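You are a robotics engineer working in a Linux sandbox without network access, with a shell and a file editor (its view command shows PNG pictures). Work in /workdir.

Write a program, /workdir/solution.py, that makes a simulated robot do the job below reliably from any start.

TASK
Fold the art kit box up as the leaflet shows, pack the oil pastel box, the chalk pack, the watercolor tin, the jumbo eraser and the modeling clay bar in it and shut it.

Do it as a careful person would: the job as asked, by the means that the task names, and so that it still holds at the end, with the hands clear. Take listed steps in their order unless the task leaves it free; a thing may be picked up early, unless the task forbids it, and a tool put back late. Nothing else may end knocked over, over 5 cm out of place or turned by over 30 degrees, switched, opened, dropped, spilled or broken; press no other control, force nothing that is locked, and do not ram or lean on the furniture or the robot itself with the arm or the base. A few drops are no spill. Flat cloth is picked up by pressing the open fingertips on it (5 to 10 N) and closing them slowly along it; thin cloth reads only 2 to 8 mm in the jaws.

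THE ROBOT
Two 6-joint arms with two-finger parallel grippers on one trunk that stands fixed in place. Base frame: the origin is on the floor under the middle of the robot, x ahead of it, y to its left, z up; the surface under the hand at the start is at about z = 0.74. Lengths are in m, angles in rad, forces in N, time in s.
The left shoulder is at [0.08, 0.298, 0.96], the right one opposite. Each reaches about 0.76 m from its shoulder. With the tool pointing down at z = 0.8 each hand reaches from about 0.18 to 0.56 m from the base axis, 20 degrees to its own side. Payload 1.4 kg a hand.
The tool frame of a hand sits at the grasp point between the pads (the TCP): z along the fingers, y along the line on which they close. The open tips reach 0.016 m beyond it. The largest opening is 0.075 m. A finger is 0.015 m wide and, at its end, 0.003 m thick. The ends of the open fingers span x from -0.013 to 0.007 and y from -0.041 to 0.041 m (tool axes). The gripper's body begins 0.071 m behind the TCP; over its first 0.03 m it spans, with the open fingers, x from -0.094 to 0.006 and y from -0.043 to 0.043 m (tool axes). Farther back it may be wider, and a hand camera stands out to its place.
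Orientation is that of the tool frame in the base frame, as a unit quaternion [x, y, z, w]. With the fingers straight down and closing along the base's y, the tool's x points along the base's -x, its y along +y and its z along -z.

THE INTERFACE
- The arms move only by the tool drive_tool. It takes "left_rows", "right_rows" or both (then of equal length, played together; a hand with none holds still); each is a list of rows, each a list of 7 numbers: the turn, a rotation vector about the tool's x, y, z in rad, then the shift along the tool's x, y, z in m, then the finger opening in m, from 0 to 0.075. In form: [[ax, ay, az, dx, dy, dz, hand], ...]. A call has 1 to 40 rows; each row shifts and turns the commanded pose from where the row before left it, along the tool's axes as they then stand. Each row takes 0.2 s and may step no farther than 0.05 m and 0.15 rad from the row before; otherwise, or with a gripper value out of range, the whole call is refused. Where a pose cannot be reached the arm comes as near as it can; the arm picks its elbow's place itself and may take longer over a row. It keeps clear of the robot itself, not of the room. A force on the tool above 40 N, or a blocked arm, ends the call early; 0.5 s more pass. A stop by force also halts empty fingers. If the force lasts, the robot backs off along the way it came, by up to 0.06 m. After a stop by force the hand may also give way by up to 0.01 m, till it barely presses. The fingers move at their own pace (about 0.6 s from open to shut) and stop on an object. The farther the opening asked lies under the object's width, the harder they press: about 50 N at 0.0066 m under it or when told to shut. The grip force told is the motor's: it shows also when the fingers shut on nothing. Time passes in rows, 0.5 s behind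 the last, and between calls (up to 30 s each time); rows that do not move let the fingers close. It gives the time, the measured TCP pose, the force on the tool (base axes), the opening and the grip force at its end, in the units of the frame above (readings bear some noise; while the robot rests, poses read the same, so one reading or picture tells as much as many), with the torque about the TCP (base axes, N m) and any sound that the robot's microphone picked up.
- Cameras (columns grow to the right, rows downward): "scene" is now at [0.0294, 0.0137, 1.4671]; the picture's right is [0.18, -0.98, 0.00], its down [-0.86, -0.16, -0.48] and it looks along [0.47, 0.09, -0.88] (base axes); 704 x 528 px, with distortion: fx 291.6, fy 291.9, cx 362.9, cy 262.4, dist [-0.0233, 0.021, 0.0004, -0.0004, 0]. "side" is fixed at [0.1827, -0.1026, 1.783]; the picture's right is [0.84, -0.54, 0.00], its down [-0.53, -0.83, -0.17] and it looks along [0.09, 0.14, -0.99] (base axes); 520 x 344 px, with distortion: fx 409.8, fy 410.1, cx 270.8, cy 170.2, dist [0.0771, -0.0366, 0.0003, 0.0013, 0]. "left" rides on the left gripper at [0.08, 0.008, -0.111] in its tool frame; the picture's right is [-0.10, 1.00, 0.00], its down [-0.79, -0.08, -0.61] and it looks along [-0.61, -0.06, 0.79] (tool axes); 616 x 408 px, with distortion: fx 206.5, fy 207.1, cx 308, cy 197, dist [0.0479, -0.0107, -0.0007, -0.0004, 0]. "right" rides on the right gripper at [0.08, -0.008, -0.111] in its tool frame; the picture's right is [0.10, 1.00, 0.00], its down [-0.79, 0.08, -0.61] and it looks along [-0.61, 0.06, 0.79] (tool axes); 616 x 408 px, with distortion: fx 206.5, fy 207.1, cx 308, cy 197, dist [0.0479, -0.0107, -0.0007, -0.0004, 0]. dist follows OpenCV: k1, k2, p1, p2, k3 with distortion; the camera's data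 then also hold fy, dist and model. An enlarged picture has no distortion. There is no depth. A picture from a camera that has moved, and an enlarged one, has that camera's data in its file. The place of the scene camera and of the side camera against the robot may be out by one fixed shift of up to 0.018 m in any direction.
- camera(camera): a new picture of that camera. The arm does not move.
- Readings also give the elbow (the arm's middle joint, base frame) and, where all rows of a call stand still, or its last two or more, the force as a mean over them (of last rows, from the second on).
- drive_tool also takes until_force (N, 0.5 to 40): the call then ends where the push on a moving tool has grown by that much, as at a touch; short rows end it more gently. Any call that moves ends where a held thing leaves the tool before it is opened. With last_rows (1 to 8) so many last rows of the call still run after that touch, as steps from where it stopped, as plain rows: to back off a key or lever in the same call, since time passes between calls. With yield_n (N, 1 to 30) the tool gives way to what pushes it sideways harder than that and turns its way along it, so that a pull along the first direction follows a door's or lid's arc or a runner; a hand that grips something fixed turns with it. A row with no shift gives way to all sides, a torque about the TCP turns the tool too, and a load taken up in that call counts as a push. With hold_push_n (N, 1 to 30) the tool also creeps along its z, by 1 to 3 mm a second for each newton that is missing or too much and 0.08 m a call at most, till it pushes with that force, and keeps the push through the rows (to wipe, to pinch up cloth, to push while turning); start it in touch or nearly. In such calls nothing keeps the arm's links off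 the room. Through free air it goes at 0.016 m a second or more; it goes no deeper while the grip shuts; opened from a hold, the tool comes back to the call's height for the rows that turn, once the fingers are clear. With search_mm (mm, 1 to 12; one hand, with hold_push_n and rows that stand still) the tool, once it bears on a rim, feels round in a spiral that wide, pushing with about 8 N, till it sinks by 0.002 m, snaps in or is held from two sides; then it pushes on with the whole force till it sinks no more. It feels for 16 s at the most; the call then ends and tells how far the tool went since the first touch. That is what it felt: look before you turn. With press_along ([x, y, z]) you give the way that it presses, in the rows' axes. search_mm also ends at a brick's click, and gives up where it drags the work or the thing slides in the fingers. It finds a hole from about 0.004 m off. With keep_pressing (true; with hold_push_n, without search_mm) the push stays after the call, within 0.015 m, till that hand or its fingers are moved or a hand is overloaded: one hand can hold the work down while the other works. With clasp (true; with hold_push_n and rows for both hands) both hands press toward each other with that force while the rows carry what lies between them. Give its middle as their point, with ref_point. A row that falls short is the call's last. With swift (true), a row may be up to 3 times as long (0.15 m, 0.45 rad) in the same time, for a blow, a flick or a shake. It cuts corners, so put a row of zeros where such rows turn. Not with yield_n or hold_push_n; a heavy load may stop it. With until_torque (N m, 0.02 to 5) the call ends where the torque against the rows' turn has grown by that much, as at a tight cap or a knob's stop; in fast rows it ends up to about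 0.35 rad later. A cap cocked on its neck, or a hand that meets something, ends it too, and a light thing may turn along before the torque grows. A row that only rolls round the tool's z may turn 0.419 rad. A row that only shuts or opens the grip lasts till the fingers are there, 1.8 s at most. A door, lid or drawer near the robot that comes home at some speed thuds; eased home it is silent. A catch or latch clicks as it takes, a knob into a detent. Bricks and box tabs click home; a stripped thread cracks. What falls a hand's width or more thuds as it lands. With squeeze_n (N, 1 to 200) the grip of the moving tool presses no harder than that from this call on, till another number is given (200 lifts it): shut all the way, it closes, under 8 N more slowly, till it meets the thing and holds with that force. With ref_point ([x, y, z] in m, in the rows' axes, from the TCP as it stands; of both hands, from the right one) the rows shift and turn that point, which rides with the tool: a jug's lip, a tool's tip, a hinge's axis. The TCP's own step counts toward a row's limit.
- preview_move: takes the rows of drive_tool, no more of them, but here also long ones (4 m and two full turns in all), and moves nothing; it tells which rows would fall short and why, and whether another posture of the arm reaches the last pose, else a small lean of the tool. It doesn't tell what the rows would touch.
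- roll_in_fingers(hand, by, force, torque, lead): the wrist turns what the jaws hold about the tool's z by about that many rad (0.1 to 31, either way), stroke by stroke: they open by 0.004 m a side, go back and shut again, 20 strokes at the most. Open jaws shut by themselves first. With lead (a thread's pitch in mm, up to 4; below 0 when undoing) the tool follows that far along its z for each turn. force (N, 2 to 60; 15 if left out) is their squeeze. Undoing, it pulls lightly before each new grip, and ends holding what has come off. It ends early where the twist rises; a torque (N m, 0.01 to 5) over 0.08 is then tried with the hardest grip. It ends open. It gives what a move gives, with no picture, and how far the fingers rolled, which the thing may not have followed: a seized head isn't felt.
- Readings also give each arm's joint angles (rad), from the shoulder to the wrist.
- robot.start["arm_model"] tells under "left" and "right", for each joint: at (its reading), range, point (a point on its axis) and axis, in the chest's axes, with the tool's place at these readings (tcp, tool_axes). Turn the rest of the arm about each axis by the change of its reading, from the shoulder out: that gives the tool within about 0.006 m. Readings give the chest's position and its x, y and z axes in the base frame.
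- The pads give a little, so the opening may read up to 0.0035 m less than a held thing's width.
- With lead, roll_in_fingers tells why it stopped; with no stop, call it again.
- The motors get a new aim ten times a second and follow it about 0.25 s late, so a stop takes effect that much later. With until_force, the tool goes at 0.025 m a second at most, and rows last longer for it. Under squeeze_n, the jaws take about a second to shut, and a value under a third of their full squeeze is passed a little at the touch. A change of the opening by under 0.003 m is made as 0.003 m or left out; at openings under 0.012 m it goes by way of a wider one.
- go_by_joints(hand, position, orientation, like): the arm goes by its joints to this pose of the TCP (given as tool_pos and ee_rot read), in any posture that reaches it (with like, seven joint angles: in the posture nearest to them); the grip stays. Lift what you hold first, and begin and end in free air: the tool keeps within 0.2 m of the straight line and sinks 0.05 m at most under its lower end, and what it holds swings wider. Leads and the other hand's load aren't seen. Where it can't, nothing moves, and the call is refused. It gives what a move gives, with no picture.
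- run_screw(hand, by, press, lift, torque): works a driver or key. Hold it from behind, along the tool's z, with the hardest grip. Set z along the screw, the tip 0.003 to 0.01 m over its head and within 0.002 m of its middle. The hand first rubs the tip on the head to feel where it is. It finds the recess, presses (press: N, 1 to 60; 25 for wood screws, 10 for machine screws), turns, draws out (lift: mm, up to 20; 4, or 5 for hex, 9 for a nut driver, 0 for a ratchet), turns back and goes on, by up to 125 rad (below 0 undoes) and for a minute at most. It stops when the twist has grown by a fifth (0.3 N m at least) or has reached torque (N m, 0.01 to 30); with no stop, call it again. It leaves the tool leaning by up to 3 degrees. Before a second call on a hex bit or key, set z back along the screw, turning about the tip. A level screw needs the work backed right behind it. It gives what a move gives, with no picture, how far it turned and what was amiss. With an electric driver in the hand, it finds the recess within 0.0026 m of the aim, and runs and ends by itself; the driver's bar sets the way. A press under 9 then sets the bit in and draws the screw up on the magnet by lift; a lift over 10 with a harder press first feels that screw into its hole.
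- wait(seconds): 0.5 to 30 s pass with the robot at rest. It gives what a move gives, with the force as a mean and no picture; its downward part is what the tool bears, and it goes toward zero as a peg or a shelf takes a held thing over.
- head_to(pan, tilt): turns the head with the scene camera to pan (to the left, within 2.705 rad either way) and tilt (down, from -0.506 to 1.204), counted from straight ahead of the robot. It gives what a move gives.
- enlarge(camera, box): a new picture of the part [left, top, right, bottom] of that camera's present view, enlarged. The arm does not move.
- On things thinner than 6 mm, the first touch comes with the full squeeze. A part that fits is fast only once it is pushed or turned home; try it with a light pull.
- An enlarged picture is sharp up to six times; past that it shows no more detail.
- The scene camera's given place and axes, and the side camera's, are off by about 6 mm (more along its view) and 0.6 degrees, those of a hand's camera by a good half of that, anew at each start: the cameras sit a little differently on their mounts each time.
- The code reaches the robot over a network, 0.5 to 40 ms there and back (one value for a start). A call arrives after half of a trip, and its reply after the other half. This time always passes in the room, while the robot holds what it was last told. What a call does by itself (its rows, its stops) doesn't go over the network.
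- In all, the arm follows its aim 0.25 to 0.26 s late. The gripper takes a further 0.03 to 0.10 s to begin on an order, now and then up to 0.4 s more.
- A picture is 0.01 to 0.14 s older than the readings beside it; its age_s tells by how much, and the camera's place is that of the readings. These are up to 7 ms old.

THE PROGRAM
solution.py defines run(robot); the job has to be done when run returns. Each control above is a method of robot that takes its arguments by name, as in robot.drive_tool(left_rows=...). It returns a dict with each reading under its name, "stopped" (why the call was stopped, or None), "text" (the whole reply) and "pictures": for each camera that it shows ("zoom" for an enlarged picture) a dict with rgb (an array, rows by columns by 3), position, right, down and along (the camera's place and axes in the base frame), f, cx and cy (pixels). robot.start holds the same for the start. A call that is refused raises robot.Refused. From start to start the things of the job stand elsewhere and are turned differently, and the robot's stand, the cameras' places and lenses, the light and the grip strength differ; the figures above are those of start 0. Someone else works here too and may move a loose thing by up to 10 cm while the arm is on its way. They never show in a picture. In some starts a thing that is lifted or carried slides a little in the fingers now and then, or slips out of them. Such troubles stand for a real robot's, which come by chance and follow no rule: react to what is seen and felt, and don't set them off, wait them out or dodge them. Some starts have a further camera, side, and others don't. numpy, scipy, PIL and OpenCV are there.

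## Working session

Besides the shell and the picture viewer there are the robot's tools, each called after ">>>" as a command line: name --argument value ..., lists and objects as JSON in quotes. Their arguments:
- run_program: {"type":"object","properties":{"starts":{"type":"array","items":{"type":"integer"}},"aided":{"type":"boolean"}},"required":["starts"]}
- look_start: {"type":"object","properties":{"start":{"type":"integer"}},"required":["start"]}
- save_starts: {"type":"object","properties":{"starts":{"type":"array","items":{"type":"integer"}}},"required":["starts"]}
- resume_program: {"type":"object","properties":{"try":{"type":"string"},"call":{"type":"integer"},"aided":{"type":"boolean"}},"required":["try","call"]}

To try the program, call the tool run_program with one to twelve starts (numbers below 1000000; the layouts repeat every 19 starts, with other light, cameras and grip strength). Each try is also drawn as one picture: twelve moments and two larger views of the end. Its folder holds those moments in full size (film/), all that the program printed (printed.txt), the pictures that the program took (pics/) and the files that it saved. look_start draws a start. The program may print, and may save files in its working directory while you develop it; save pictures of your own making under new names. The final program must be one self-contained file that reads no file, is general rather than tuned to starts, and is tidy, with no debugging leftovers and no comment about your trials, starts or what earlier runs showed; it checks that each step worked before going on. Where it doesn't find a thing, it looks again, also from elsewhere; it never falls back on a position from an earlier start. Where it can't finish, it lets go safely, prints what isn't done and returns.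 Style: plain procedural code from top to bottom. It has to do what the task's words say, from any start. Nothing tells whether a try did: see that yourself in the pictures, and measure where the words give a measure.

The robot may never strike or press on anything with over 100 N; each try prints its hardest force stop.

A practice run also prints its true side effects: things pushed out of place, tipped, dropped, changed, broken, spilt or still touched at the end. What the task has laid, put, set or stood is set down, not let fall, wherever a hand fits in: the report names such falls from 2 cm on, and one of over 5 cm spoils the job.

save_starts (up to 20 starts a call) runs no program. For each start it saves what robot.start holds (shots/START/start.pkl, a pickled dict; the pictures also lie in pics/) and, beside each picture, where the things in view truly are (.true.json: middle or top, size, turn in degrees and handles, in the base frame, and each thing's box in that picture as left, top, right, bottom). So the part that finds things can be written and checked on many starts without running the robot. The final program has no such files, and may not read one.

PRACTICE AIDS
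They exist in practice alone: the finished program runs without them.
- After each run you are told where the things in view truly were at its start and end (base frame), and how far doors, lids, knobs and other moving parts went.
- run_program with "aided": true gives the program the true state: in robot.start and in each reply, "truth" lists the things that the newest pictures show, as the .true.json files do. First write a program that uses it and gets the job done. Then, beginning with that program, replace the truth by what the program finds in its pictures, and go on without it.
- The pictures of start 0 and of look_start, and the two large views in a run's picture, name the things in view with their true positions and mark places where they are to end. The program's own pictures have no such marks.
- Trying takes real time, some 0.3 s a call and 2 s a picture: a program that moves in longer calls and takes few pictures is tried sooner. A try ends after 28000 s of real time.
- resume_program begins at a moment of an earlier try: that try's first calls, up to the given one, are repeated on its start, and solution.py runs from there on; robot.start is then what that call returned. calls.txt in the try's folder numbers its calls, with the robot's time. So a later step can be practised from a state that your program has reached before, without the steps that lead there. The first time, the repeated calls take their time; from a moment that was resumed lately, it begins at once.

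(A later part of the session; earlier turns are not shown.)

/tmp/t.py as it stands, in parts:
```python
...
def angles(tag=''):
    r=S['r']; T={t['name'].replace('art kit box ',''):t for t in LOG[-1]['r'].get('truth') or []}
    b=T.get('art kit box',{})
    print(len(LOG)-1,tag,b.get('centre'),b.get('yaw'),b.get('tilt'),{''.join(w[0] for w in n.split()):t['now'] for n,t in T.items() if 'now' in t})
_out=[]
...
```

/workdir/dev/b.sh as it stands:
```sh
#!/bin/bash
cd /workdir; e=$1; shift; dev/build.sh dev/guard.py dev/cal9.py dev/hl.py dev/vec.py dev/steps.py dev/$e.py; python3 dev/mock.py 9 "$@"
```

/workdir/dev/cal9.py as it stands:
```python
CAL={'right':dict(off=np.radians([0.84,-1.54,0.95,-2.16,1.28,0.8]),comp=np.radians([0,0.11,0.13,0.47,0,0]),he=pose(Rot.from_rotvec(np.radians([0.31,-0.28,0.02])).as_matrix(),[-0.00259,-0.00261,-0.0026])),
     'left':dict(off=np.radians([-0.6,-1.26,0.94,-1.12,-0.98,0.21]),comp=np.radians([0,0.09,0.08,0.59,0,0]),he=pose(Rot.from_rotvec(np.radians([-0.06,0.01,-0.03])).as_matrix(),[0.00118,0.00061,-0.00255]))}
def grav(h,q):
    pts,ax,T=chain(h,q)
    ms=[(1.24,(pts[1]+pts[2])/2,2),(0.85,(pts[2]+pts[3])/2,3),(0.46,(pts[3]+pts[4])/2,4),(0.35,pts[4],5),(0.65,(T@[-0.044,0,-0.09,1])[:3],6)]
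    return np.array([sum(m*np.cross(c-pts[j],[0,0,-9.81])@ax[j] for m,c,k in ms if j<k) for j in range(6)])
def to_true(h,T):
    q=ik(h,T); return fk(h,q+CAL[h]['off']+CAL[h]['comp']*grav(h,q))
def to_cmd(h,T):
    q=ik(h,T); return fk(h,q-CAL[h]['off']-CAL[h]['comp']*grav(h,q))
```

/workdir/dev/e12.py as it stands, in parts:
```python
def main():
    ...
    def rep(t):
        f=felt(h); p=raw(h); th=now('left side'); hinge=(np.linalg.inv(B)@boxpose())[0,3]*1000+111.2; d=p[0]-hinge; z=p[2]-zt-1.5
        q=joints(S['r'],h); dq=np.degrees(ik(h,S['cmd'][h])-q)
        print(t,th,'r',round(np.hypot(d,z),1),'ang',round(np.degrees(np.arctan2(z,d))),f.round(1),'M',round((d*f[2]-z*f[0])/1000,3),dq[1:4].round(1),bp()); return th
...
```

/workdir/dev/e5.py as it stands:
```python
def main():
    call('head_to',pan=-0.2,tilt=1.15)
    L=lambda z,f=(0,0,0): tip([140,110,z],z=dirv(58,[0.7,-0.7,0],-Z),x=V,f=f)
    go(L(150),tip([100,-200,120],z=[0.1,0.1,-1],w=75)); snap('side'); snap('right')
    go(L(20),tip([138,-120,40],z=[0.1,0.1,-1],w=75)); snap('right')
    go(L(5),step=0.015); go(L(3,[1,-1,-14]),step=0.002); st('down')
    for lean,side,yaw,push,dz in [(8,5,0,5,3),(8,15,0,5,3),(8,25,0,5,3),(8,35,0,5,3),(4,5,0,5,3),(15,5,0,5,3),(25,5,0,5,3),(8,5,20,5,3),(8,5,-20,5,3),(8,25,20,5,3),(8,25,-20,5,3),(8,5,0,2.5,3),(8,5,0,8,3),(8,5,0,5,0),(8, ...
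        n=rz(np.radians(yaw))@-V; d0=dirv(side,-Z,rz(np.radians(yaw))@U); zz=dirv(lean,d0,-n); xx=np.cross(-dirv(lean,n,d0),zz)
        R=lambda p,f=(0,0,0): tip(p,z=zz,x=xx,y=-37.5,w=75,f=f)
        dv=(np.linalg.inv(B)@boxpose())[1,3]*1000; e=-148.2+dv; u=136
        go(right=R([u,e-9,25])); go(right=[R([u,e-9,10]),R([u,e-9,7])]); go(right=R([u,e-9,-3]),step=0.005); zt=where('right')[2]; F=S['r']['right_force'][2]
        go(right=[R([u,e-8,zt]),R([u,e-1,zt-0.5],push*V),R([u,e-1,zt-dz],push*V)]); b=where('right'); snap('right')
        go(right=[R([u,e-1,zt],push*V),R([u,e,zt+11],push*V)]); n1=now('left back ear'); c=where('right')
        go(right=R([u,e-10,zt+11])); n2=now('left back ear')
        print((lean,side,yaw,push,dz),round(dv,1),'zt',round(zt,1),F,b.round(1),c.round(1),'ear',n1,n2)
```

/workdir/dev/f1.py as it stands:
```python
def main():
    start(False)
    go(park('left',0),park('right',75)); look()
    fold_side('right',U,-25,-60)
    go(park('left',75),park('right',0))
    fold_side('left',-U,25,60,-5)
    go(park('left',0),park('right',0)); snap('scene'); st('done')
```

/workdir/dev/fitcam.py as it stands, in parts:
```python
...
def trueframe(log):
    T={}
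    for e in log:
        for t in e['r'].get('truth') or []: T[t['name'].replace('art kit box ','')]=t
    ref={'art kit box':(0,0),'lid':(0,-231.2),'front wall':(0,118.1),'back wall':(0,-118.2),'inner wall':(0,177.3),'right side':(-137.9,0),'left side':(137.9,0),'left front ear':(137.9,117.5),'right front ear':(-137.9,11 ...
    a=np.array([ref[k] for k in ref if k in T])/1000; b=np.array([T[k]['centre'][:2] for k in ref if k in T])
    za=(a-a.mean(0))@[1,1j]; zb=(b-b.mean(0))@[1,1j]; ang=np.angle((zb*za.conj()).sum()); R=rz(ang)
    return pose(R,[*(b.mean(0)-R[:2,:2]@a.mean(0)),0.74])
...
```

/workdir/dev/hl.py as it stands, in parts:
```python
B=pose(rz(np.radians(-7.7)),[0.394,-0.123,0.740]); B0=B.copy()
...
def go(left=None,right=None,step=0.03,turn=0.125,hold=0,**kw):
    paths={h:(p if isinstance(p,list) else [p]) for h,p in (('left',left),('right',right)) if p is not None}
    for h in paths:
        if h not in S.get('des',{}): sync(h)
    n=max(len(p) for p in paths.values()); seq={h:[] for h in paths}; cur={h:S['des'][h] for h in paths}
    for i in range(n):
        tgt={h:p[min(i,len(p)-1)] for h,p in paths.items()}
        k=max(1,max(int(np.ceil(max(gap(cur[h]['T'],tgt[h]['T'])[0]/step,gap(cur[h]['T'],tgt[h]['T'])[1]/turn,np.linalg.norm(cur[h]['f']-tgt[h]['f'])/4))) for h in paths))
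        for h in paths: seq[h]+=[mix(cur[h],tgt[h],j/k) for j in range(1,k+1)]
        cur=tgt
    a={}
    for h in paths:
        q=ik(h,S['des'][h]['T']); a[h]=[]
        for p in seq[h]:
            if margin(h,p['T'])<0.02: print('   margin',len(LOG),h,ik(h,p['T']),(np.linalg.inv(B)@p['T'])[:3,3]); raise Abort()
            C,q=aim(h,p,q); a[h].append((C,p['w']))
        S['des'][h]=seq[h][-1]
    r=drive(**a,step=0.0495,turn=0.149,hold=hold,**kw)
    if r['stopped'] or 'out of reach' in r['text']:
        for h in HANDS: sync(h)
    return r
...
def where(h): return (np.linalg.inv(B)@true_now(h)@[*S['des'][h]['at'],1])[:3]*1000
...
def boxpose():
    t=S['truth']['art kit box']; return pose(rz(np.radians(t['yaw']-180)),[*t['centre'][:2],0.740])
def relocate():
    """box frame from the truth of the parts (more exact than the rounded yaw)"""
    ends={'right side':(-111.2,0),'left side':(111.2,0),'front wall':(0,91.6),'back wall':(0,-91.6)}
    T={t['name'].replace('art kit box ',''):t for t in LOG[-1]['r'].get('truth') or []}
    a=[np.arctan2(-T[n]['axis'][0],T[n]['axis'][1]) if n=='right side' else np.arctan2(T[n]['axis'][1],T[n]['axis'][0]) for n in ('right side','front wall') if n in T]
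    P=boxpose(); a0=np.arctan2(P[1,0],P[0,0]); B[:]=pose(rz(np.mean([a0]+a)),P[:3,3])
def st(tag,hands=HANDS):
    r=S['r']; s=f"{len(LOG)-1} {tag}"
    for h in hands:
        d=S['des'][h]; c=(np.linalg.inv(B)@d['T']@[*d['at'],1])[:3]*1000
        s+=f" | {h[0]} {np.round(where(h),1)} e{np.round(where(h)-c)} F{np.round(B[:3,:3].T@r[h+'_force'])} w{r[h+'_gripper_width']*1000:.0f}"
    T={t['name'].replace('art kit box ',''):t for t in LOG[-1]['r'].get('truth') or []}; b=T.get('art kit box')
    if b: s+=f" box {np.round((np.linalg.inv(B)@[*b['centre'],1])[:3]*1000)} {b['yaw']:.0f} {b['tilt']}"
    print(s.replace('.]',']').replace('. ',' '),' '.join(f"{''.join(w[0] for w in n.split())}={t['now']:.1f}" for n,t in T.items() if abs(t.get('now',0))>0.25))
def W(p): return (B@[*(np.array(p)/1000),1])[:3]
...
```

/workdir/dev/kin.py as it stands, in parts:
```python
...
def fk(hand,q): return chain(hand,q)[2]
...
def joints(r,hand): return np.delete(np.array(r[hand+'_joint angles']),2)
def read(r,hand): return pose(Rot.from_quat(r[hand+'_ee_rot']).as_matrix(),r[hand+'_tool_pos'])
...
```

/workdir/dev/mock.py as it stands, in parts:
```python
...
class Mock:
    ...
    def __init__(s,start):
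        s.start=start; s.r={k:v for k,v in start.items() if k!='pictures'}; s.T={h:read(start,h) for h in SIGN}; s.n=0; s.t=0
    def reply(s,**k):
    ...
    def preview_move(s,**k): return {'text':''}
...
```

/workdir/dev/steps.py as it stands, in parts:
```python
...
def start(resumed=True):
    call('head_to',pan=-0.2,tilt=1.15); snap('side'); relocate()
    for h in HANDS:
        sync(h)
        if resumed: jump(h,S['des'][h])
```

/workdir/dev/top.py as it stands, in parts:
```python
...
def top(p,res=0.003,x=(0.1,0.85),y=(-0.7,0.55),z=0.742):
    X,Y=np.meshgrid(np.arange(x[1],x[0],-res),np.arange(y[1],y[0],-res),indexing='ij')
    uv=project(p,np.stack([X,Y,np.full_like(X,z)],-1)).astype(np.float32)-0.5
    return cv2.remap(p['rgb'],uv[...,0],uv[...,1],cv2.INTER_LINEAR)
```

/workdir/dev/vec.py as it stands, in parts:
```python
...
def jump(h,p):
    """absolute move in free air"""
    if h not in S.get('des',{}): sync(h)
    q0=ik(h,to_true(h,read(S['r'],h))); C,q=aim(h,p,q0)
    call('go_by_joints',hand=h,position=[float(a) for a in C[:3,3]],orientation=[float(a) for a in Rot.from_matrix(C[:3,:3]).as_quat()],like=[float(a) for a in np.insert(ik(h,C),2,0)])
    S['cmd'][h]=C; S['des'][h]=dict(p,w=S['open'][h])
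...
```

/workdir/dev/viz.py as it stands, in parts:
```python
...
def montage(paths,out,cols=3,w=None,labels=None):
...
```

View /tmp/a.png

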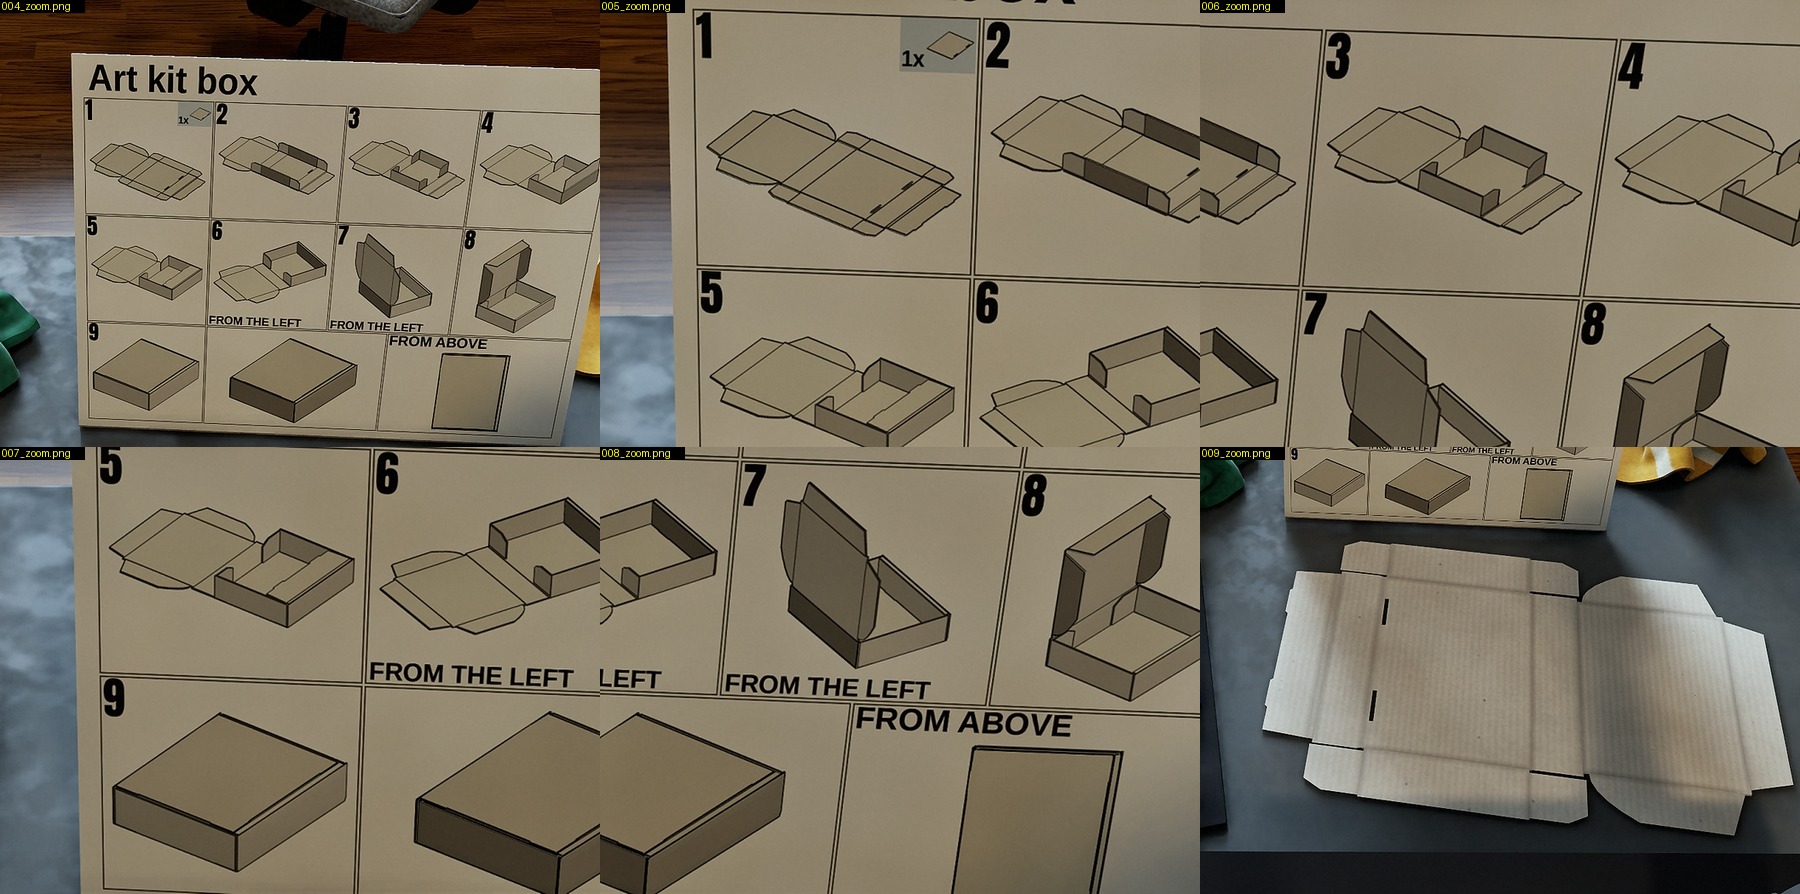

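```bash
mkdir -p /workdir/src; cd /workdir/src; cat > a_arm.py <<'E'
import numpy as np
from scipy.spatial import cKDTree
from scipy.spatial.distance import cdist
from scipy.spatial.transform import Rotation

# ---------------------------------------------------------------- the arms

HANDS = ('left', 'right')
OTHER = {'left': 'right', 'right': 'left'}
SIGN = {'left': np.array([-1, 1, 1, 1, -1, -1.]), 'right': np.ones(6)}
ROOT = {'left': np.array([0.06, 0.3, 0.96]), 'right': np.array([0.06, -0.3, 0.96])}
LOW = np.array([-2.583, -1.536, 0.035, -1.536, 0.035, -2.059])
HIGH = np.array([3.019, 2.059, 3.054, 1.536, 3.107, 2.059])
WRIST_TO_TCP = np.array([0.044, 0, 0.1663])
STIFFNESS = np.array([80, 80, 80, 10, 10.5, 10])            # of the joints' drives, N m / rad
FLEX = np.radians([0.05, 0.05, 0.06, 0.4, 0.4, 0.4])        # give beyond the encoders, rad / N m
LAG = np.radians([0.32, 0.8, 0.55, 0.45, 0.45, 0.42])       # by which friction holds a joint back
TIP = np.array([0.001, 0, 0.016])                           # end of the shut fingers, tool axes
U, V, Z = np.eye(3)

# Balls that fill an arm: link (0 tool, 1 wrist, 2 forearm), middle and radius in mm, and
# 1 if there is a mirrored twin, 2 if both ride on the fingers.
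BALLS = np.array([
    (0, 4, 4, 14, 4, 2), (0, 3, 2, -15, 6, 2), (0, 6, 6, -35, 10, 2), (0, -39, 9, -27, 9, 2),
    (0, -92, 22, -53, 7, 2), (0, 4, 26, -63, 6, 2), (0, -89, 58, -63, 10, 1), (0, 7, 59, -54, 9, 1),
    (0, -44, 0, -105, 32, 0), (0, -45, 0, -153, 36, 0), (0, 88, 4, -120, 20, 1), (0, 35, 0, -112, 10, 0),
    (1, -3, 3, 15, 50, 1), (1, 13, 0, 64, 29, 0), (1, -71, 0, 78, 35, 0), (1, -67, 0, 51, 36, 0),
    (2, -58, 0, 206, 47, 0), (2, -60, 0, 150, 35, 0), (2, -60, 0, 100, 35, 0)], float)
MIRROR = np.r_[np.ones(len(BALLS)), -np.ones((BALLS[:, 5] > 0).sum())]
BALLS = np.r_[BALLS, BALLS[BALLS[:, 5] > 0]]
RADII = BALLS[:, 4] / 1000


def turn(axis, angle):
    """Rotation matrices about a coordinate axis (0, 1 or 2)."""
    c, s = np.cos(angle), np.sin(angle)
    i, j = (axis + 1) % 3, (axis + 2) % 3
    R = np.zeros(np.shape(angle) + (3, 3))
    R[..., axis, axis] = 1
    R[..., i, i] = R[..., j, j] = c
    R[..., i, j], R[..., j, i] = -s, s
    return R


def pose(R, p):
    T = np.zeros(np.shape(R)[:-2] + (4, 4))
    T[..., :3, :3], T[..., :3, 3], T[..., 3, 3] = R, p, 1
    return T


def carry(T, p):
    """Points p, given in the frame T, in the frame that T is given in."""
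    return (T[..., :3, :3] @ np.asarray(p, float)[..., None])[..., 0] + T[..., :3, 3]


def unit(v):
    return np.asarray(v, float) / np.linalg.norm(v, axis=-1, keepdims=True)


def swing(degrees, start, toward=Z):
    """The direction `start`, turned by so many degrees toward another, square to it."""
    a = np.radians(degrees)
    return np.cos(a) * np.asarray(start, float) + np.sin(a) * np.asarray(toward, float)


def heading(degrees):
    return swing(degrees, U, V)


def axes(z, x):
    """Tool axes with the fingers along z and x as near to the given one as can be."""
    z = unit(z)
    y = unit(np.cross(z, x))
    return np.stack([np.cross(y, z), y, np.broadcast_to(z, y.shape)], -1)


def chain(hand, q):
    """For joint angles q: a point on each joint's axis, the axes, and the tool's pose."""
    a = q * SIGN[hand]
    R1 = turn(2, a[..., 0])
    R2 = R1 @ turn(1, a[..., 1])
    R3 = R2 @ turn(1, a[..., 2])
    R4 = R3 @ turn(1, a[..., 3])
    R5 = R4 @ turn(0, SIGN[hand][4] * (q[..., 4] - np.pi / 2))
    R6 = R5 @ turn(2, a[..., 5])
    shoulder = ROOT[hand] + R1 @ [0.02, 0, 0]
    elbow = shoulder + R2 @ [0, 0, 0.264]
    bend = elbow + R3 @ [-0.06, 0, 0.245]
    wrist = bend + R4 @ [0, 0, 0.074]
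    points = np.stack([ROOT[hand] + 0 * wrist, shoulder, elbow, bend, wrist, wrist], -2)
    lines = np.stack([R1[..., 2], R1[..., 1], R1[..., 1], R1[..., 1], R4[..., 0], R5[..., 2]], -2)
    return points, lines * SIGN[hand][:, None], pose(R6, wrist + R6 @ WRIST_TO_TCP)


def tool_at(hand, q):
    return chain(hand, q)[2]


def joints_for(hand, T):
    """Joint angles, elbow up, for tool poses T; the arm is straight where it cannot reach."""
    R = T[..., :3, :3]
    w = T[..., :3, 3] - R @ WRIST_TO_TCP - ROOT[hand]
    yaw = np.arctan2(w[..., 1], w[..., 0])
    M = turn(2, -yaw) @ R
    pitch = np.arctan2(M[..., 0, 2], M[..., 2, 2]) % (2 * np.pi)
    r = np.hypot(w[..., 0], w[..., 1]) - 0.02 - 0.074 * np.sin(pitch)
    z = w[..., 2] - 0.074 * np.cos(pitch)
    upper, fore = 0.264, np.hypot(0.245, 0.06)
    b = np.arccos(np.clip((r * r + z * z - upper ** 2 - fore ** 2) / (2 * upper * fore), -1, 1))
    q2 = np.arctan2(r, z) - np.arctan2(fore * np.sin(b), upper + fore * np.cos(b))
    q3 = b + np.arctan2(0.06, 0.245)
    q = np.stack([yaw, q2, q3, pitch - q2 - q3, -np.arcsin(np.clip(M[..., 1, 2], -1, 1)),
                  np.arctan2(M[..., 1, 0], M[..., 1, 1])], -1)
    return q * SIGN[hand] + [0, 0, 0, 0, np.pi / 2, 0]


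def margin(q):
    """How far (rad) the joints are from their limits and from a straight arm."""
    return np.minimum(np.minimum(q - LOW, HIGH - q).min(-1), (q[..., 2] - 0.39) / 2)


def weight_torques(hand, q):
    points, lines, T = chain(hand, q)
    middles = np.stack([(points[..., k, :] + points[..., k + 1, :]) / 2 for k in (1, 2, 3, 4)]
                       + [carry(T, [-0.044, 0, -0.09])], -2)
    masses = np.array([1.24, 0.85, 0.46, 0.35, 0.65]) * (np.arange(6)[:, None] <= np.arange(1, 6))
    moments = np.cross(middles[..., None, :, :] - points[..., None, :], -9.81 * Z)
    return np.einsum('jk,...jki,...ji->...j', masses, moments, lines)


def push_torques(hand, q, at, force):
    points, lines, T = chain(hand, q)
    return (np.cross(lines, carry(T, at)[..., None, :] - points) * force[..., None, :]).sum(-1)


def balls(hand, q, opening):
    """Middles of the balls that fill the arm."""
    points, _, T = chain(hand, q)
    R3 = turn(2, SIGN[hand][0] * q[..., 0]) @ turn(1, q[..., 1] + q[..., 2])
    links = np.stack([T, pose(R3 @ turn(1, q[..., 3]), points[..., 3, :]), pose(R3, points[..., 2, :])], -3)
    c = np.broadcast_to(BALLS[:, 1:4] / 1000, q.shape[:-1] + (len(BALLS), 3)).copy()
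    c[..., 1] = (c[..., 1] + (BALLS[:, 5] == 2) * np.asarray(opening)[..., None] / 2) * MIRROR
    return carry(links[..., BALLS[:, 0].astype(int), :, :], c)


def trunk_gap(c):
    """Room between an arm's balls and the robot's own stand."""
    dx, dz = c[..., 0] - 0.160, c[..., 2] - 0.869
    return (np.where((dx > 0) & (dz > 0), np.hypot(dx, dz), np.maximum(dx, dz)) - RADII).min(-1)


def arm_gap(a, b):
    """Room between each arm posture in a and all of the other arm's postures in b."""
    d = cdist(a.reshape(-1, 3), b.reshape(-1, 3)) - np.tile(RADII, len(b))
    return (d.min(1).reshape(len(a), -1) - RADII).min(1) + 0.008

E
cat > b_box.py <<'E'

# ---------------------------------------------------------------- the box
# Box frame: origin under the middle of the floor, u along the front wall and away from the robot,
# v toward the front wall, z up. Lengths in this frame are in mm.

CARD = 3.0
SIDE_U, FRONT_V, EAR_V, WALL = 111.2, 91.6, 88.2, 53.1


def mirrored(half):
    return half + [(-u, v) for u, v in half[::-1]]


def blank():
    """Panels of the flat blank: name -> (parent, point on the crease, way out from it, outline)."""
    panels = {
        'floor': (None, (0, 0), U, mirrored([(111.2, -91.6), (111.2, 91.6)])),
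        'front': ('floor', (0, 91.6), V, mirrored([(112, 91.6), (112, 144.7)])),
        'top': ('front', (0, 144.7), V, mirrored([(108.5, 144.7), (108.5, 151.1)])),
        'inner': ('top', (0, 151.1), V, mirrored([(108.3, 151.1), (105.5, 201.3), (78, 201.3), (76.5, 204.3),
                                                  (45.5, 204.3), (44, 201.3)])),
        'back': ('floor', (0, -91.6), -V, mirrored([(111, -144.8), (111, -91.6)])),
        'lid': ('back', (0, -144.8), -V, mirrored([(107, -317.5), (107, -144.8)])),
        'flap': ('lid', (0, -317.5), -V, mirrored([(90.3, -361.7), (102, -317.5)]))}
    for side, s in (('far', 1), ('near', -1)):
        wall = [(111.2, -88.2), (163.8, -88.2), (163.8, 88.2), (111.2, 88.2)]
        wing = [(107, -310), (151.5, -293), (151.5, -200), (139, -177), (127, -161), (117, -154), (107, -151)]
        ear = [(114.5, 88.2), (162.3, 88.2), (162.3, 127), (152, 147.5), (114.5, 147.5)]
        panels[side] = ('floor', (s * 111.2, 0), s * U, [(s * u, v) for u, v in wall])
        panels[side + ' wing'] = ('lid', (s * 107, 0), s * U, [(s * u, v) for u, v in wing])
        for end, e in (('front', 1), ('back', -1)):
            panels[f'{side} {end}'] = (side, (0, e * 88.2), e * V, [(s * u, e * v) for u, v in ear])
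    return panels


PANELS = blank()


def panel_frames(angles):
    """For crease angles in degrees: where each panel has gone from the flat blank, in the box frame."""
    frames = {}
    for name, (parent, point, out, _) in PANELS.items():
        R = Rotation.from_rotvec(np.radians(angles.get(name, 0)) * np.cross(out, Z)).as_matrix()
        hinge = np.array([*point, CARD / 2])
        frames[name] = frames[parent] @ pose(R, hinge - R @ hinge) if parent else np.eye(4)
    return frames


def inside(outline, points):
    a = np.array(outline, float)
    b = np.roll(a, -1, 0)
    u, v = points[..., :1], points[..., 1:2]
    spans = (a[:, 1] > v) != (b[:, 1] > v)
    cut = a[:, 0] + (v - a[:, 1]) * (b[:, 0] - a[:, 0]) / (b[:, 1] - a[:, 1] + 1e-9)
    return (spans & (u < cut)).sum(-1) % 2 == 1


def panel_points(name, step=8):
    a = np.array(PANELS[name][3], float)
    grid = np.mgrid[a[:, 0].min() + 1:a[:, 0].max():step, a[:, 1].min() + 1:a[:, 1].max():step].reshape(2, -1).T
    rim = [np.linspace(p, q, int(np.linalg.norm(q - p) / step) + 2) for p, q in zip(a, np.roll(a, -1, 0))]
    flat = np.concatenate([grid[inside(a, grid)], *rim])
    return np.c_[flat, np.full(len(flat), CARD / 2)]


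PANEL_POINTS = {name: panel_points(name) for name in PANELS}

E
cat > c_move.py <<'E'

# ---------------------------------------------------------------- moving
# A stop on a hand's way is a dict: the tool's true pose T, the opening w, and the force f that
# the tool point `at` is to exert there. The soft joints are told so much beyond it as that takes.

class Trouble(Exception):
    """A step did not go as it should."""


S = {}      # what is known: the robot, its last readings and commands, the box, the calibration


def stop(point, R, w=0, force=(0, 0, 0), finger=0):
    """The fingertip at a point (box frame); finger: +1 or -1 for the pad of one finger, 0 for the middle."""
    at = TIP + finger * w / 2000 * V
    T = pose(R, np.asarray(point, float) / 1000 - R @ at)
    return dict(T=S['box'] @ T, w=w / 1000, f=S['box'][:3, :3] @ np.asarray(force, float), at=at)


def stacked(path):
    return {k: np.array([p[k] for p in path]) for k in ('T', 'w', 'f', 'at')}


def joint_error(hand, q):
    """By how much the joints truly stand beyond their readings."""
    return S['offset'][hand] + S['sag'][hand] * weight_torques(hand, q)


def joints_told(hand, p):
    q = joints_for(hand, p['T'])
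    return q - joint_error(hand, q) + push_torques(hand, q, p['at'], p['f']) * (1 / STIFFNESS + FLEX)


def read_pose(hand):
    r = S['reading']
    return pose(Rotation.from_quat(r[hand + '_ee_rot']).as_matrix(), r[hand + '_tool_pos'])


def true_pose(hand):
    """Where the tool truly is, by the readings, the calibration and the load on the joints."""
    q = joints_for(hand, read_pose(hand))
    load = (joints_for(hand, S['told'][hand]) - q - LAG * S['slip'][hand]) * STIFFNESS
    return tool_at(hand, q + joint_error(hand, q) - FLEX * load)


def in_box(points):
    return carry(np.linalg.inv(S['box']), points) * 1000


def in_room(points):
    return carry(S['box'], np.asarray(points, float) / 1000)


def fingertip(hand):
    return in_box(carry(true_pose(hand), S['aim'][hand]['at']))


def start_from_reading(hand):
    S['told'][hand] = read_pose(hand)
    S['slip'][hand] = np.zeros(6)
    w = S['aim'][hand]['w'] if hand in S['aim'] else min(S['reading'][hand + '_gripper_width'], 0.075)
    S['aim'][hand] = dict(T=true_pose(hand), w=w, f=np.zeros(3), at=TIP)


def call(name, **arguments):
    reply = getattr(S['robot'], name)(**arguments)
    if 'left_tool_pos' in reply:
        S['reading'] = reply
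    return reply


def distance(A, B):
    return np.linalg.norm(A[:3, 3] - B[:3, 3]), Rotation.from_matrix(A[:3, :3].T @ B[:3, :3]).magnitude()


def between(A, B, t):
    spin = Rotation.from_matrix(A[:3, :3].T @ B[:3, :3]).as_rotvec()
    return pose(A[:3, :3] @ Rotation.from_rotvec(t * spin).as_matrix(), A[:3, 3] + t * (B[:3, 3] - A[:3, 3]))


def blend(a, b, t):
    p = {k: a[k] + (b[k] - a[k]) * t for k in ('w', 'f', 'at')}
    p['T'] = between(a['T'], b['T'], t)
    p['T'][:3, 3] += (1 - t) * carry(a['T'], a['at']) + t * carry(b['T'], b['at']) - carry(p['T'], p['at'])
    return p


def rows_for(poses, openings, start):
    steps = np.linalg.inv(np.array([start] + poses[:-1])) @ np.array(poses)
    spins = Rotation.from_matrix(steps[:, :3, :3]).as_rotvec()
    return np.c_[spins, steps[:, :3, 3], np.clip(openings, 0, 0.075)].tolist()


def go(paths, step=30, rest=0, **options):
    """Play the hands' paths (hand -> list of stops) together, so many mm a row at most."""
    count = max(len(path) for path in paths.values())
    aim, told, slip = ({h: S[k][h] for h in paths} for k in ('aim', 'told', 'slip'))
    rows = []
    for i in range(count):
        begin, end = dict(aim), {h: path[min(i, len(path) - 1)] for h, path in paths.items()}
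        parts = max(np.ceil(max(np.array([*distance(begin[h]['T'], end[h]['T']),
                                          np.linalg.norm(begin[h]['f'] - end[h]['f'])])
                                / [step / 1000, 0.125, 3])) for h in paths)
        for t in np.arange(1, max(parts, 1) + 1) / max(parts, 1):
            before = dict(told)
            for h in paths:
                p = blend(begin[h], end[h], t)
                moved = joints_for(h, p['T']) - joints_for(h, aim[h]['T'])
                slip[h] = np.clip(slip[h] + moved / 0.002, -1, 1)
                q = joints_told(h, p) + LAG * slip[h]
                if min(margin(q), margin(joints_for(h, p['T']))) < 0.005:
                    raise Trouble(f'the {h} hand cannot reach')
                aim[h], told[h] = p, tool_at(h, q)
            splits = int(max(max(np.array(distance(before[h], told[h])) / [0.0495, 0.149]) for h in paths)) + 1
            rows += [{h: (between(before[h], told[h], k / splits), aim[h], slip[h]) for h in paths}
                     for k in range(1, splits + 1)]
    rows += rows[-1:] * rest
    for first in range(0, len(rows), 40):
        part = rows[first:first + 40]
        arguments = {h + '_rows': rows_for([row[h][0] for row in part], [row[h][1]['w'] for row in part],
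                                           S['told'][h]) for h in paths}
        answer = S['robot'].preview_move(**arguments)['text']
        if 'fall short' in answer:
            raise Trouble('no way for the arms: ' + answer[:200])
        reply = call('drive_tool', **arguments, **options)
        for h in paths:
            S['told'][h], S['aim'][h], S['slip'][h] = part[-1][h]
        if reply['stopped']:
            for h in HANDS:
                start_from_reading(h)
            raise Trouble('stopped: ' + reply['stopped'])


def move(hand, *path, **options):
    go({hand: path}, **options)


def raised(p, mm, w=None):
    """The same stop, higher and with no push."""
    return dict(p, T=pose(np.eye(3), mm / 1000 * Z) @ p['T'], f=np.zeros(3), w=p['w'] if w is None else w / 1000)


def by_joints(hand, a, b):
    """Stops from a to b along a straight line in joint space."""
    qa, qb = joints_for(hand, a['T']), joints_for(hand, b['T'])
    count = int(np.abs(qb - qa).max() / 0.08) + 2
    return [dict(b, T=T) for T in tool_at(hand, np.linspace(qa, qb, count)[1:])]


def parked(hand, w=0):
    s = 1 if hand == 'left' else -1
    R = axes(swing(15, -Z, heading(s * 10)), -heading(s * 10))
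    return dict(T=pose(R, [0.33, s * 0.40, 0.93]), w=w / 1000, f=np.zeros(3), at=TIP)


def travel(goals, height=0.84):
    """Through free air: up to a safe height, across, and down to each hand's goal."""
    paths = {}
    for h, goal in goals.items():
        here = S['aim'][h]
        up, over = (raised(p, 1000 * max(height - carry(p['T'], TIP)[2], 0)) for p in (here, goal))
        across = by_joints(h, up, over)
        paths[h] = [up] + [raised(p, 1000 * max(height - carry(p['T'], TIP)[2], 0)) for p in across] + [goal]
    go(paths, step=45)


# ---------------------------------------------------------------- choosing postures

def box_cloud(*states, leave=('floor',)):
    """The panels that stand off the table, in each of these sets of crease angles, for distance queries."""
    points = [carry(frame, PANEL_POINTS[name]) for angles in states
              for name, frame in panel_frames(angles).items() if name not in leave]
    points = np.concatenate(points)
    return cKDTree(in_room(np.r_[points[points[:, 2] > 8], [[0, 0, 2000]]]))


def room_along(hand, path):
    """Least joint margin and gap to the stand on a path, and the arm's balls as it is and as it is told."""
    p = stacked(path)
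    q = np.r_[joints_for(hand, p['T']), joints_told(hand, p)]
    c = balls(hand, q, np.tile(p['w'], 2))
    return margin(q).min(), trunk_gap(c[len(path):]).min(), c[len(path):]


def holds(hand, spots, force, cloud):
    """Ways to press the shut fingers on one of these spots, with a cost each; the best first."""
    tilts = [-Z] + [swing(t, -Z, heading(a)) for t in (10, 20, 30, 40) for a in range(0, 360, 30)]
    R = np.array([axes(z, heading(a)) for z in tilts for a in range(0, 360, 20)])
    R, spot = np.tile(R, (len(spots), 1, 1)), np.repeat(np.array(spots, float), len(R), 0)
    p = dict(T=S['box'] @ pose(R, spot[:, :3] / 1000 - R @ TIP), f=S['box'][:3, :3] @ force, at=TIP)
    q, told = joints_for(hand, p['T']), joints_told(hand, p)
    real, c = balls(hand, q, 0), balls(hand, told, 0)
    room = np.minimum(margin(q), margin(told))
    lever = np.linalg.norm(np.cross(R @ (WRIST_TO_TCP + TIP), unit(force)), axis=1)
    over_table = (real[..., 2] - RADII)[:, BALLS[:, 3] != 14].min(1) - S['box'][2, 3]
    cost = spot[:, 3] + 10 * lever + 5 * np.maximum(0.25 - room, 0)
    good = np.flatnonzero((room > 0.1) & (trunk_gap(c) > 0.02) & (over_table > 0.015))
    good = good[(cloud.query(real[good], distance_upper_bound=0.1)[0] - RADII).min(1) > 0.012]
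    good = good[np.argsort(cost[good])]
    return dict(R=R[good], spot=spot[good, :3], cost=cost[good], balls=c[good])


def choose(ways, spots, force, cloud):
    """Of these ways (cost, hand, path, tag) the best one, with a hold of the other hand that keeps clear."""
    best, options = (np.inf,), {}
    rated = []
    for cost, hand, path, tag in ways:
        room, gap, c = room_along(hand, path)
        if room > 0.03 and gap > 0.008:
            rated.append((cost + 10 * max(0.15 - room, 0) + 100 * max(0.02 - gap, 0), hand, c, tag))
    for cost, hand, c, tag in sorted(rated, key=lambda way: way[0])[:25]:
        if hand not in options:
            options[hand] = holds(OTHER[hand], spots, force, cloud)
        hold = options[hand]
        for first in range(0, len(hold['cost']), 300):
            if cost + hold['cost'][first] > best[0]:
                break
            gap = arm_gap(hold['balls'][first:first + 300], c)
            total = cost + hold['cost'][first:first + 300] + 100 * np.maximum(0.025 - gap, 0) + 1e3 * (gap < 0.012)
            k = total.argmin()
            if total[k] < best[0]:
                best = (total[k], hand, tag, hold['spot'][first + k], hold['R'][first + k], gap[k])
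    if best[0] > 1e3:
        raise Trouble('no posture found')
    return best

E
cat > z_dev.py <<'E'

# ================================================================ DEV ONLY
import pickle, time
np.set_printoptions(precision=3, suppress=True, linewidth=200)
LOG = []; _out = []
def print(*a):
    _out.append(' '.join(str(x) for x in a)); open('out.txt', 'w').write('\n'.join(_out) + '\n')
NAMES = {'left side': 'far', 'right side': 'near', 'left front ear': 'far front', 'right front ear': 'near front', 'left back ear': 'far back',
         'right back ear': 'near back', 'front wall': 'front', 'wall top': 'top', 'inner wall': 'inner', 'back wall': 'back', 'lid': 'lid',
         'left lid wing': 'far wing', 'right lid wing': 'near wing', 'lid flap': 'flap'}
TRUTH = {}; TRUE = {}
def note(name, r, kw):
    for t in r.get('truth') or []:
        n = t['name'].replace('art kit box ', ''); TRUTH[n] = t
        if n in NAMES: TRUE[NAMES[n]] = t['now']
    LOG.append(dict(name=name, kw=kw, told={h: T.copy() for h, T in S.get('told', {}).items()}, r={k: v for k, v in r.items() if k != 'pictures'}))
    odd = [l for l in r.get('text', '').split('\n') if any(w in l for w in ('sound', 'click', 'thud', 'heard', 'out of reach', 'left the tool'))]
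    if odd and name != 'start': print('   !', len(LOG) - 1, [l[:150] for l in odd])
_call = call
def call(name, **kw):
    r = _call(name, **kw); note(name, r, kw); return r
def true_box():
    t = TRUTH['art kit box']; a = [np.radians(t['yaw'] - 180)]
    T = {t['name'].replace('art kit box ', ''): t for t in LOG[-1]['r'].get('truth') or []}
    if 'right side' in T: a.append(np.arctan2(-T['right side']['axis'][0], T['right side']['axis'][1]))
    if 'front wall' in T: a.append(np.arctan2(T['front wall']['axis'][1], T['front wall']['axis'][0]))
    return pose(turn(2, np.angle(np.exp(1j * np.array(a)).sum())), [*t['centre'][:2], 0.74])
def true_look(cam='side'):
    call('camera', camera=cam); S['box'] = true_box(); S['angles'] = dict(TRUE)
def felt(h):
    q = joints_for(h, read_pose(h)); tau = STIFFNESS * (joints_for(h, S['told'][h]) - q - LAG * S['slip'][h])
    pts, ax, T = chain(h, q); J = np.cross(ax, carry(T, S['aim'][h]['at']) - pts); W = 1 / (STIFFNESS * LAG)
    return S['box'][:3, :3].T @ np.linalg.lstsq(J * W[:, None], tau * W, rcond=None)[0]
def ints(a): return '[' + ' '.join(f'{x:.0f}' for x in a) + ']'
def st(tag, hands=HANDS):
    r = S['reading']; s = f"{len(LOG)-1} {tag}"
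    for h in hands:
        d = S['aim'][h]; c = in_box(carry(d['T'], d['at']))
        if np.abs(c[:2]).max() < 380 and c[2] < 180 or len(hands) == 1:
            s += f" |{h[0]} {ints(fingertip(h))} e{ints(fingertip(h) - c)} F{ints(felt(h))} w{r[h + '_gripper_width'] * 1000:.0f}"
    T = {t['name'].replace('art kit box ', ''): t for t in LOG[-1]['r'].get('truth') or []}; b = T.get('art kit box')
    if b: s += f" |box {ints(in_box(b['centre']))} {b['yaw'] - 180:.0f} {b['tilt']}"
    seen = S.setdefault('seen', {}); ch = {NAMES[n]: t['now'] for n, t in T.items() if n in NAMES and abs(t['now'] - seen.get(NAMES[n], 0)) > 0.9}; seen.update(ch)
    print(s, ' '.join(f"{n.replace(' ', '_')}={a:.0f}" for n, a in ch.items()))
def bp():
    P = true_box(); return f"box {P[0,3]:.3f} {P[1,3]:.3f} {np.degrees(np.arctan2(P[1,0], P[0,0])):.0f} " + ' '.join(f"{n.replace(' ', '_')}={a:.0f}" for n, a in TRUE.items() if abs(a) > 0.9)
def resync(h):
    start_from_reading(h); C = S['told'][h]
    call('go_by_joints', hand=h, position=C[:3, 3].tolist(), orientation=Rotation.from_matrix(C[:3, :3]).as_quat().tolist(), like=np.insert(joints_for(h, C), 2, 0).tolist())
def dev_begin(robot):
    S.update(robot=robot, reading=robot.start, told={}, aim={}, slip={}); note('start', robot.start, {})
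    S['offset'] = {'right': np.radians([0.84, -1.54, 0.95, -2.16, 1.28, 0.8]), 'left': np.radians([-0.6, -1.26, 0.94, -1.12, -0.98, 0.21])}
    S['sag'] = {'right': np.radians([0, 0.11, 0.13, 0.47, 0, 0]), 'left': np.radians([0, 0.09, 0.08, 0.59, 0, 0])}
    S['floor'] = {'left': 0, 'right': -3.5}
    for h in HANDS: start_from_reading(h)
    if robot.start['time'] > 1:
        for h in HANDS: resync(h)
    else: call('head_to', pan=-0.2, tilt=1.15)
    true_look()
def project(p, P):
    d = np.asarray(P, float) - p['position']; z = d @ p['along']; x = d @ p['right'] / z; y = d @ p['down'] / z
    return np.stack([p['cx'] + p['f'] * x, p['cy'] + p.get('fy', p['f']) * y], -1)
def zoom(cam, P=(0, 0, 20), half=0.2):
    p = S.get(cam) if cam == 'side' or cam == 'scene' else None
    p = S[cam] = p or call('camera', camera=cam)['pictures'][cam]; P = in_room(P); u, v = project(p, P)
    w = half * p['f'] / ((P - p['position']) @ p['along']); H, W = p['rgb'].shape[:2]; h = w * H / W
    u = np.clip(u, w, W - w); v = np.clip(v, h, H - h)
    return call('enlarge', camera=cam, box=[int(u - w), int(v - h), int(u + w), int(v + h)])
def run(robot):
    dev_begin(robot)
    try: main()
    except Trouble as e: print('TROUBLE', len(LOG) - 1, e)
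    print(bp()); pickle.dump(LOG, open('log.pkl', 'wb'))
E
cd /workdir; python3 - <<'E'
import sys; sys.path.insert(0,'dev')
import kin
exec(open('src/a_arm.py').read())
exec(open('dev/cal9.py').read().replace('Rot.','Rotation.').replace('chain(','kin.chain('))
q=np.array([0.3,0.5,1.2,0.9,1.2,0.4])
for h in HANDS:
    print(abs(kin.fk(h,q)-tool_at(h,q)).max(),abs(joints_for(h,tool_at(h,q))-q).max(),abs(grav(h,q)-weight_torques(h,q)).max(), abs(kin.chain(h,q)[1]-chain(h,q)[1]).max())
import pickle
L=pickle.load(open('runs/028_start9/log.pkl','rb'))
print({t['name'] for e in L for t in e['r'].get('truth') or []})
print(L[5]['r']['text'][:1500])
E
cat runs/028_start9/calls.txt | sed -n 1,8p | cut -c1-150
```

```text
0.0 6.661338147750939e-16 1.1102230246251565e-16 0.0
0.0 6.661338147750939e-16 1.1102230246251565e-16 0.0
{'art kit box front wall', 'art kit box inner wall', 'art kit box lid', 'art kit box right front ear', 'art kit box right back ear', 'art kit box inside', 'box leaflet', 'art kit box', 'art kit box right side', 'art kit box left side', 'art kit box left front ear', 'oil pastel box', 'art kit box right lid wing', 'watercolor tin', 'jumbo eraser', 'supplies mat', 'modeling clay bar', 'art kit box back wall', 'art kit box wall top', 'art kit box lid flap', 'art kit box left back ear', 'chalk pack', 'art kit box left lid wing'}
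time: 11.3
left_tool_pos: [0.3057, -0.153, 0.7686]
left_ee_rot: [0.896, 0.426, 0.0, 0.123]
left_force: [0.6, 1.0, 1.9]
left_moment: [0.06, 0.01, 0.02]
left_gripper_width: 0.0
left_grasp_force: 43.0
left_joint angles: [1.152, 0.997, 0.0, 1.21, 0.688, 1.578, -1.101]
left_elbow: [0.1581, 0.079, 1.1032]
right_tool_pos: [0.5233, -0.1901, 0.764]
right_ee_rot: [-0.575, 0.812, 0.095, 0.026]
right_force: [-7.9, -2.4, 2.1]
right_moment: [0.05, -0.01, -0.02]
right_gripper_width: 0.0751
right_grasp_force: 0.0
right_joint angles: [0.241, 1.15, 0.0, 0.902, 1.112, 1.375, -0.993]
right_elbow: [0.313, -0.2379, 1.0679]
left joints allow a turn about the tool's z of: [0.873, -3.316]
right joints allow a turn about the tool's z of: [0.349, -1.047]
chest position: [0.0001, 0.0, 0.96]
chest axes: [[1.0, 0.0, 0.0], [0.0, 1.0, 0.0], [0.0, 0.0, 1.0]]
head pan, tilt: [-0.201, 1.15]
1 1.2 s head_to
2 1.2 s preview_move
3 4.9 s drive_tool
4 4.9 s camera
5 5.4 s preview_move
6 9.9 s drive_tool
7 9.9 s preview_move
8 11.3 s drive_tool
```

```bash
cd /workdir; python3 - <<'E'
import json,glob,numpy as np
for s in range(19):
    T={}
    for f in glob.glob(f'shots/{s}/pics/*.true.json'):
        for t in json.load(open(f))['things']: T.setdefault(t['name'],t)
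    b=T.get('art kit box'); m=T.get('supplies mat'); l=T.get('box leaflet')
    if not b: print(s,'nobox'); continue
    a=np.radians(b['yaw']-180); R=np.array([[np.cos(a),np.sin(a)],[-np.sin(a),np.cos(a)]])
    f=lambda t:(np.round(R@(np.array(t['centre'][:2])-b['centre'][:2])*1000),t['yaw']) if t else None
    print(s,b['centre'][:2],b['yaw']-180 if b['yaw']>0 else b['yaw']+180,'mat',m and (m['centre'][:2],m['yaw']),f(m)and f(m)[0],'leaf',l and (l['centre'],l['yaw'],l['size'],l['tilt']), 'side' if glob.glob(f'shots/{s}/pics/*side.png') else '', [n for n in T if not n.startswith('art kit') and n not in ('supplies mat','box leaflet','oil pastel box','chalk pack','watercolor tin','jumbo eraser','modeling clay bar')])
E
cat dev/top.py
```

```text
0 [0.408, -0.028] -36.0 mat ([0.367, 0.281], -78.0) [-215.  226.] leaf None side []
1 [0.348, -0.221] 17.0 mat None None leaf None side []
2 [0.451, -0.14] -28.0 mat ([0.413, 0.163], -89.0) [-176.  250.] leaf None side []
3 [0.478, -0.107] -14.0 mat ([0.475, 0.313], 124.0) [-105.  407.] leaf None side []
4 [0.318, -0.24] 4.0 mat None None leaf None side []
5 [0.388, -0.118] 14.0 mat ([0.413, 0.181], -80.0) [ 97. 284.] leaf None side []
6 [0.362, -0.227] -2.0 mat ([0.355, 0.162], -98.0) [-21. 389.] leaf None side []
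7 [0.371, -0.05] 2.0 mat ([0.382, 0.256], -90.0) [ 22. 305.] leaf None side []
8 [0.413, -0.118] -10.0 mat ([0.439, 0.245], -80.0) [-37. 362.] leaf None side []
9 [0.394, -0.123] -8.0 mat ([0.366, 0.223], -78.0) [-76. 339.] leaf None side []
10 [0.347, -0.227] -25.0 mat ([0.373, 0.091], 91.0) [-111.  299.] leaf None side []
11 [0.391, -0.215] -10.0 mat ([0.371, 0.143], 86.0) [-82. 349.] leaf None side []
12 [0.463, -0.25] -1.0 mat ([0.449, 0.153], -90.0) [-21. 403.] leaf None side []
13 [0.474, -0.145] -22.0 mat None None leaf None side []
14 [0.419, -0.046] -7.0 mat ([0.494, 0.25], -86.0) [ 38. 303.] leaf None side []
15 [0.485, -0.25] -15.0 mat ([0.487, 0.123], -89.0) [-95. 361.] leaf None side []
16 [0.346, -0.015] -30.0 mat ([0.383, 0.296], -101.0) [-123.  288.] leaf None side []
17 [0.382, -0.216] -4.0 mat None None leaf None side []
18 [0.488, -0.094] -27.0 mat ([0.537, 0.241], -82.0) [-108.  321.] leaf None side []
import sys; sys.path.insert(0,'/workdir/dev')
from viz import *
def top(p,res=0.003,x=(0.1,0.85),y=(-0.7,0.55),z=0.742):
    X,Y=np.meshgrid(np.arange(x[1],x[0],-res),np.arange(y[1],y[0],-res),indexing='ij')
    uv=project(p,np.stack([X,Y,np.full_like(X,z)],-1)).astype(np.float32)-0.5
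    return cv2.remap(p['rgb'],uv[...,0],uv[...,1],cv2.INTER_LINEAR)
```

```bash
cd /workdir; python3 - <<'E'
import sys; sys.path.insert(0,'dev')
from top import *
ims=[]
for s in range(19):
    p=load(f'shots/{s}/pics/000_scene.png'); im=top(p,0.0033).copy()
    for x in np.arange(0.2,0.81,0.2): im[int((0.85-x)/0.0033),::4]=(255,0,0)
    for y in np.arange(-0.6,0.41,0.2): im[::4,int((0.55-y)/0.0033)]=(255,0,0) if abs(y)>0.01 else (0,255,255)
    ims.append(im)
montage(ims,'/tmp/a.png',4,labels=[str(s) for s in range(19)])
E
```

```text
(no output)
```

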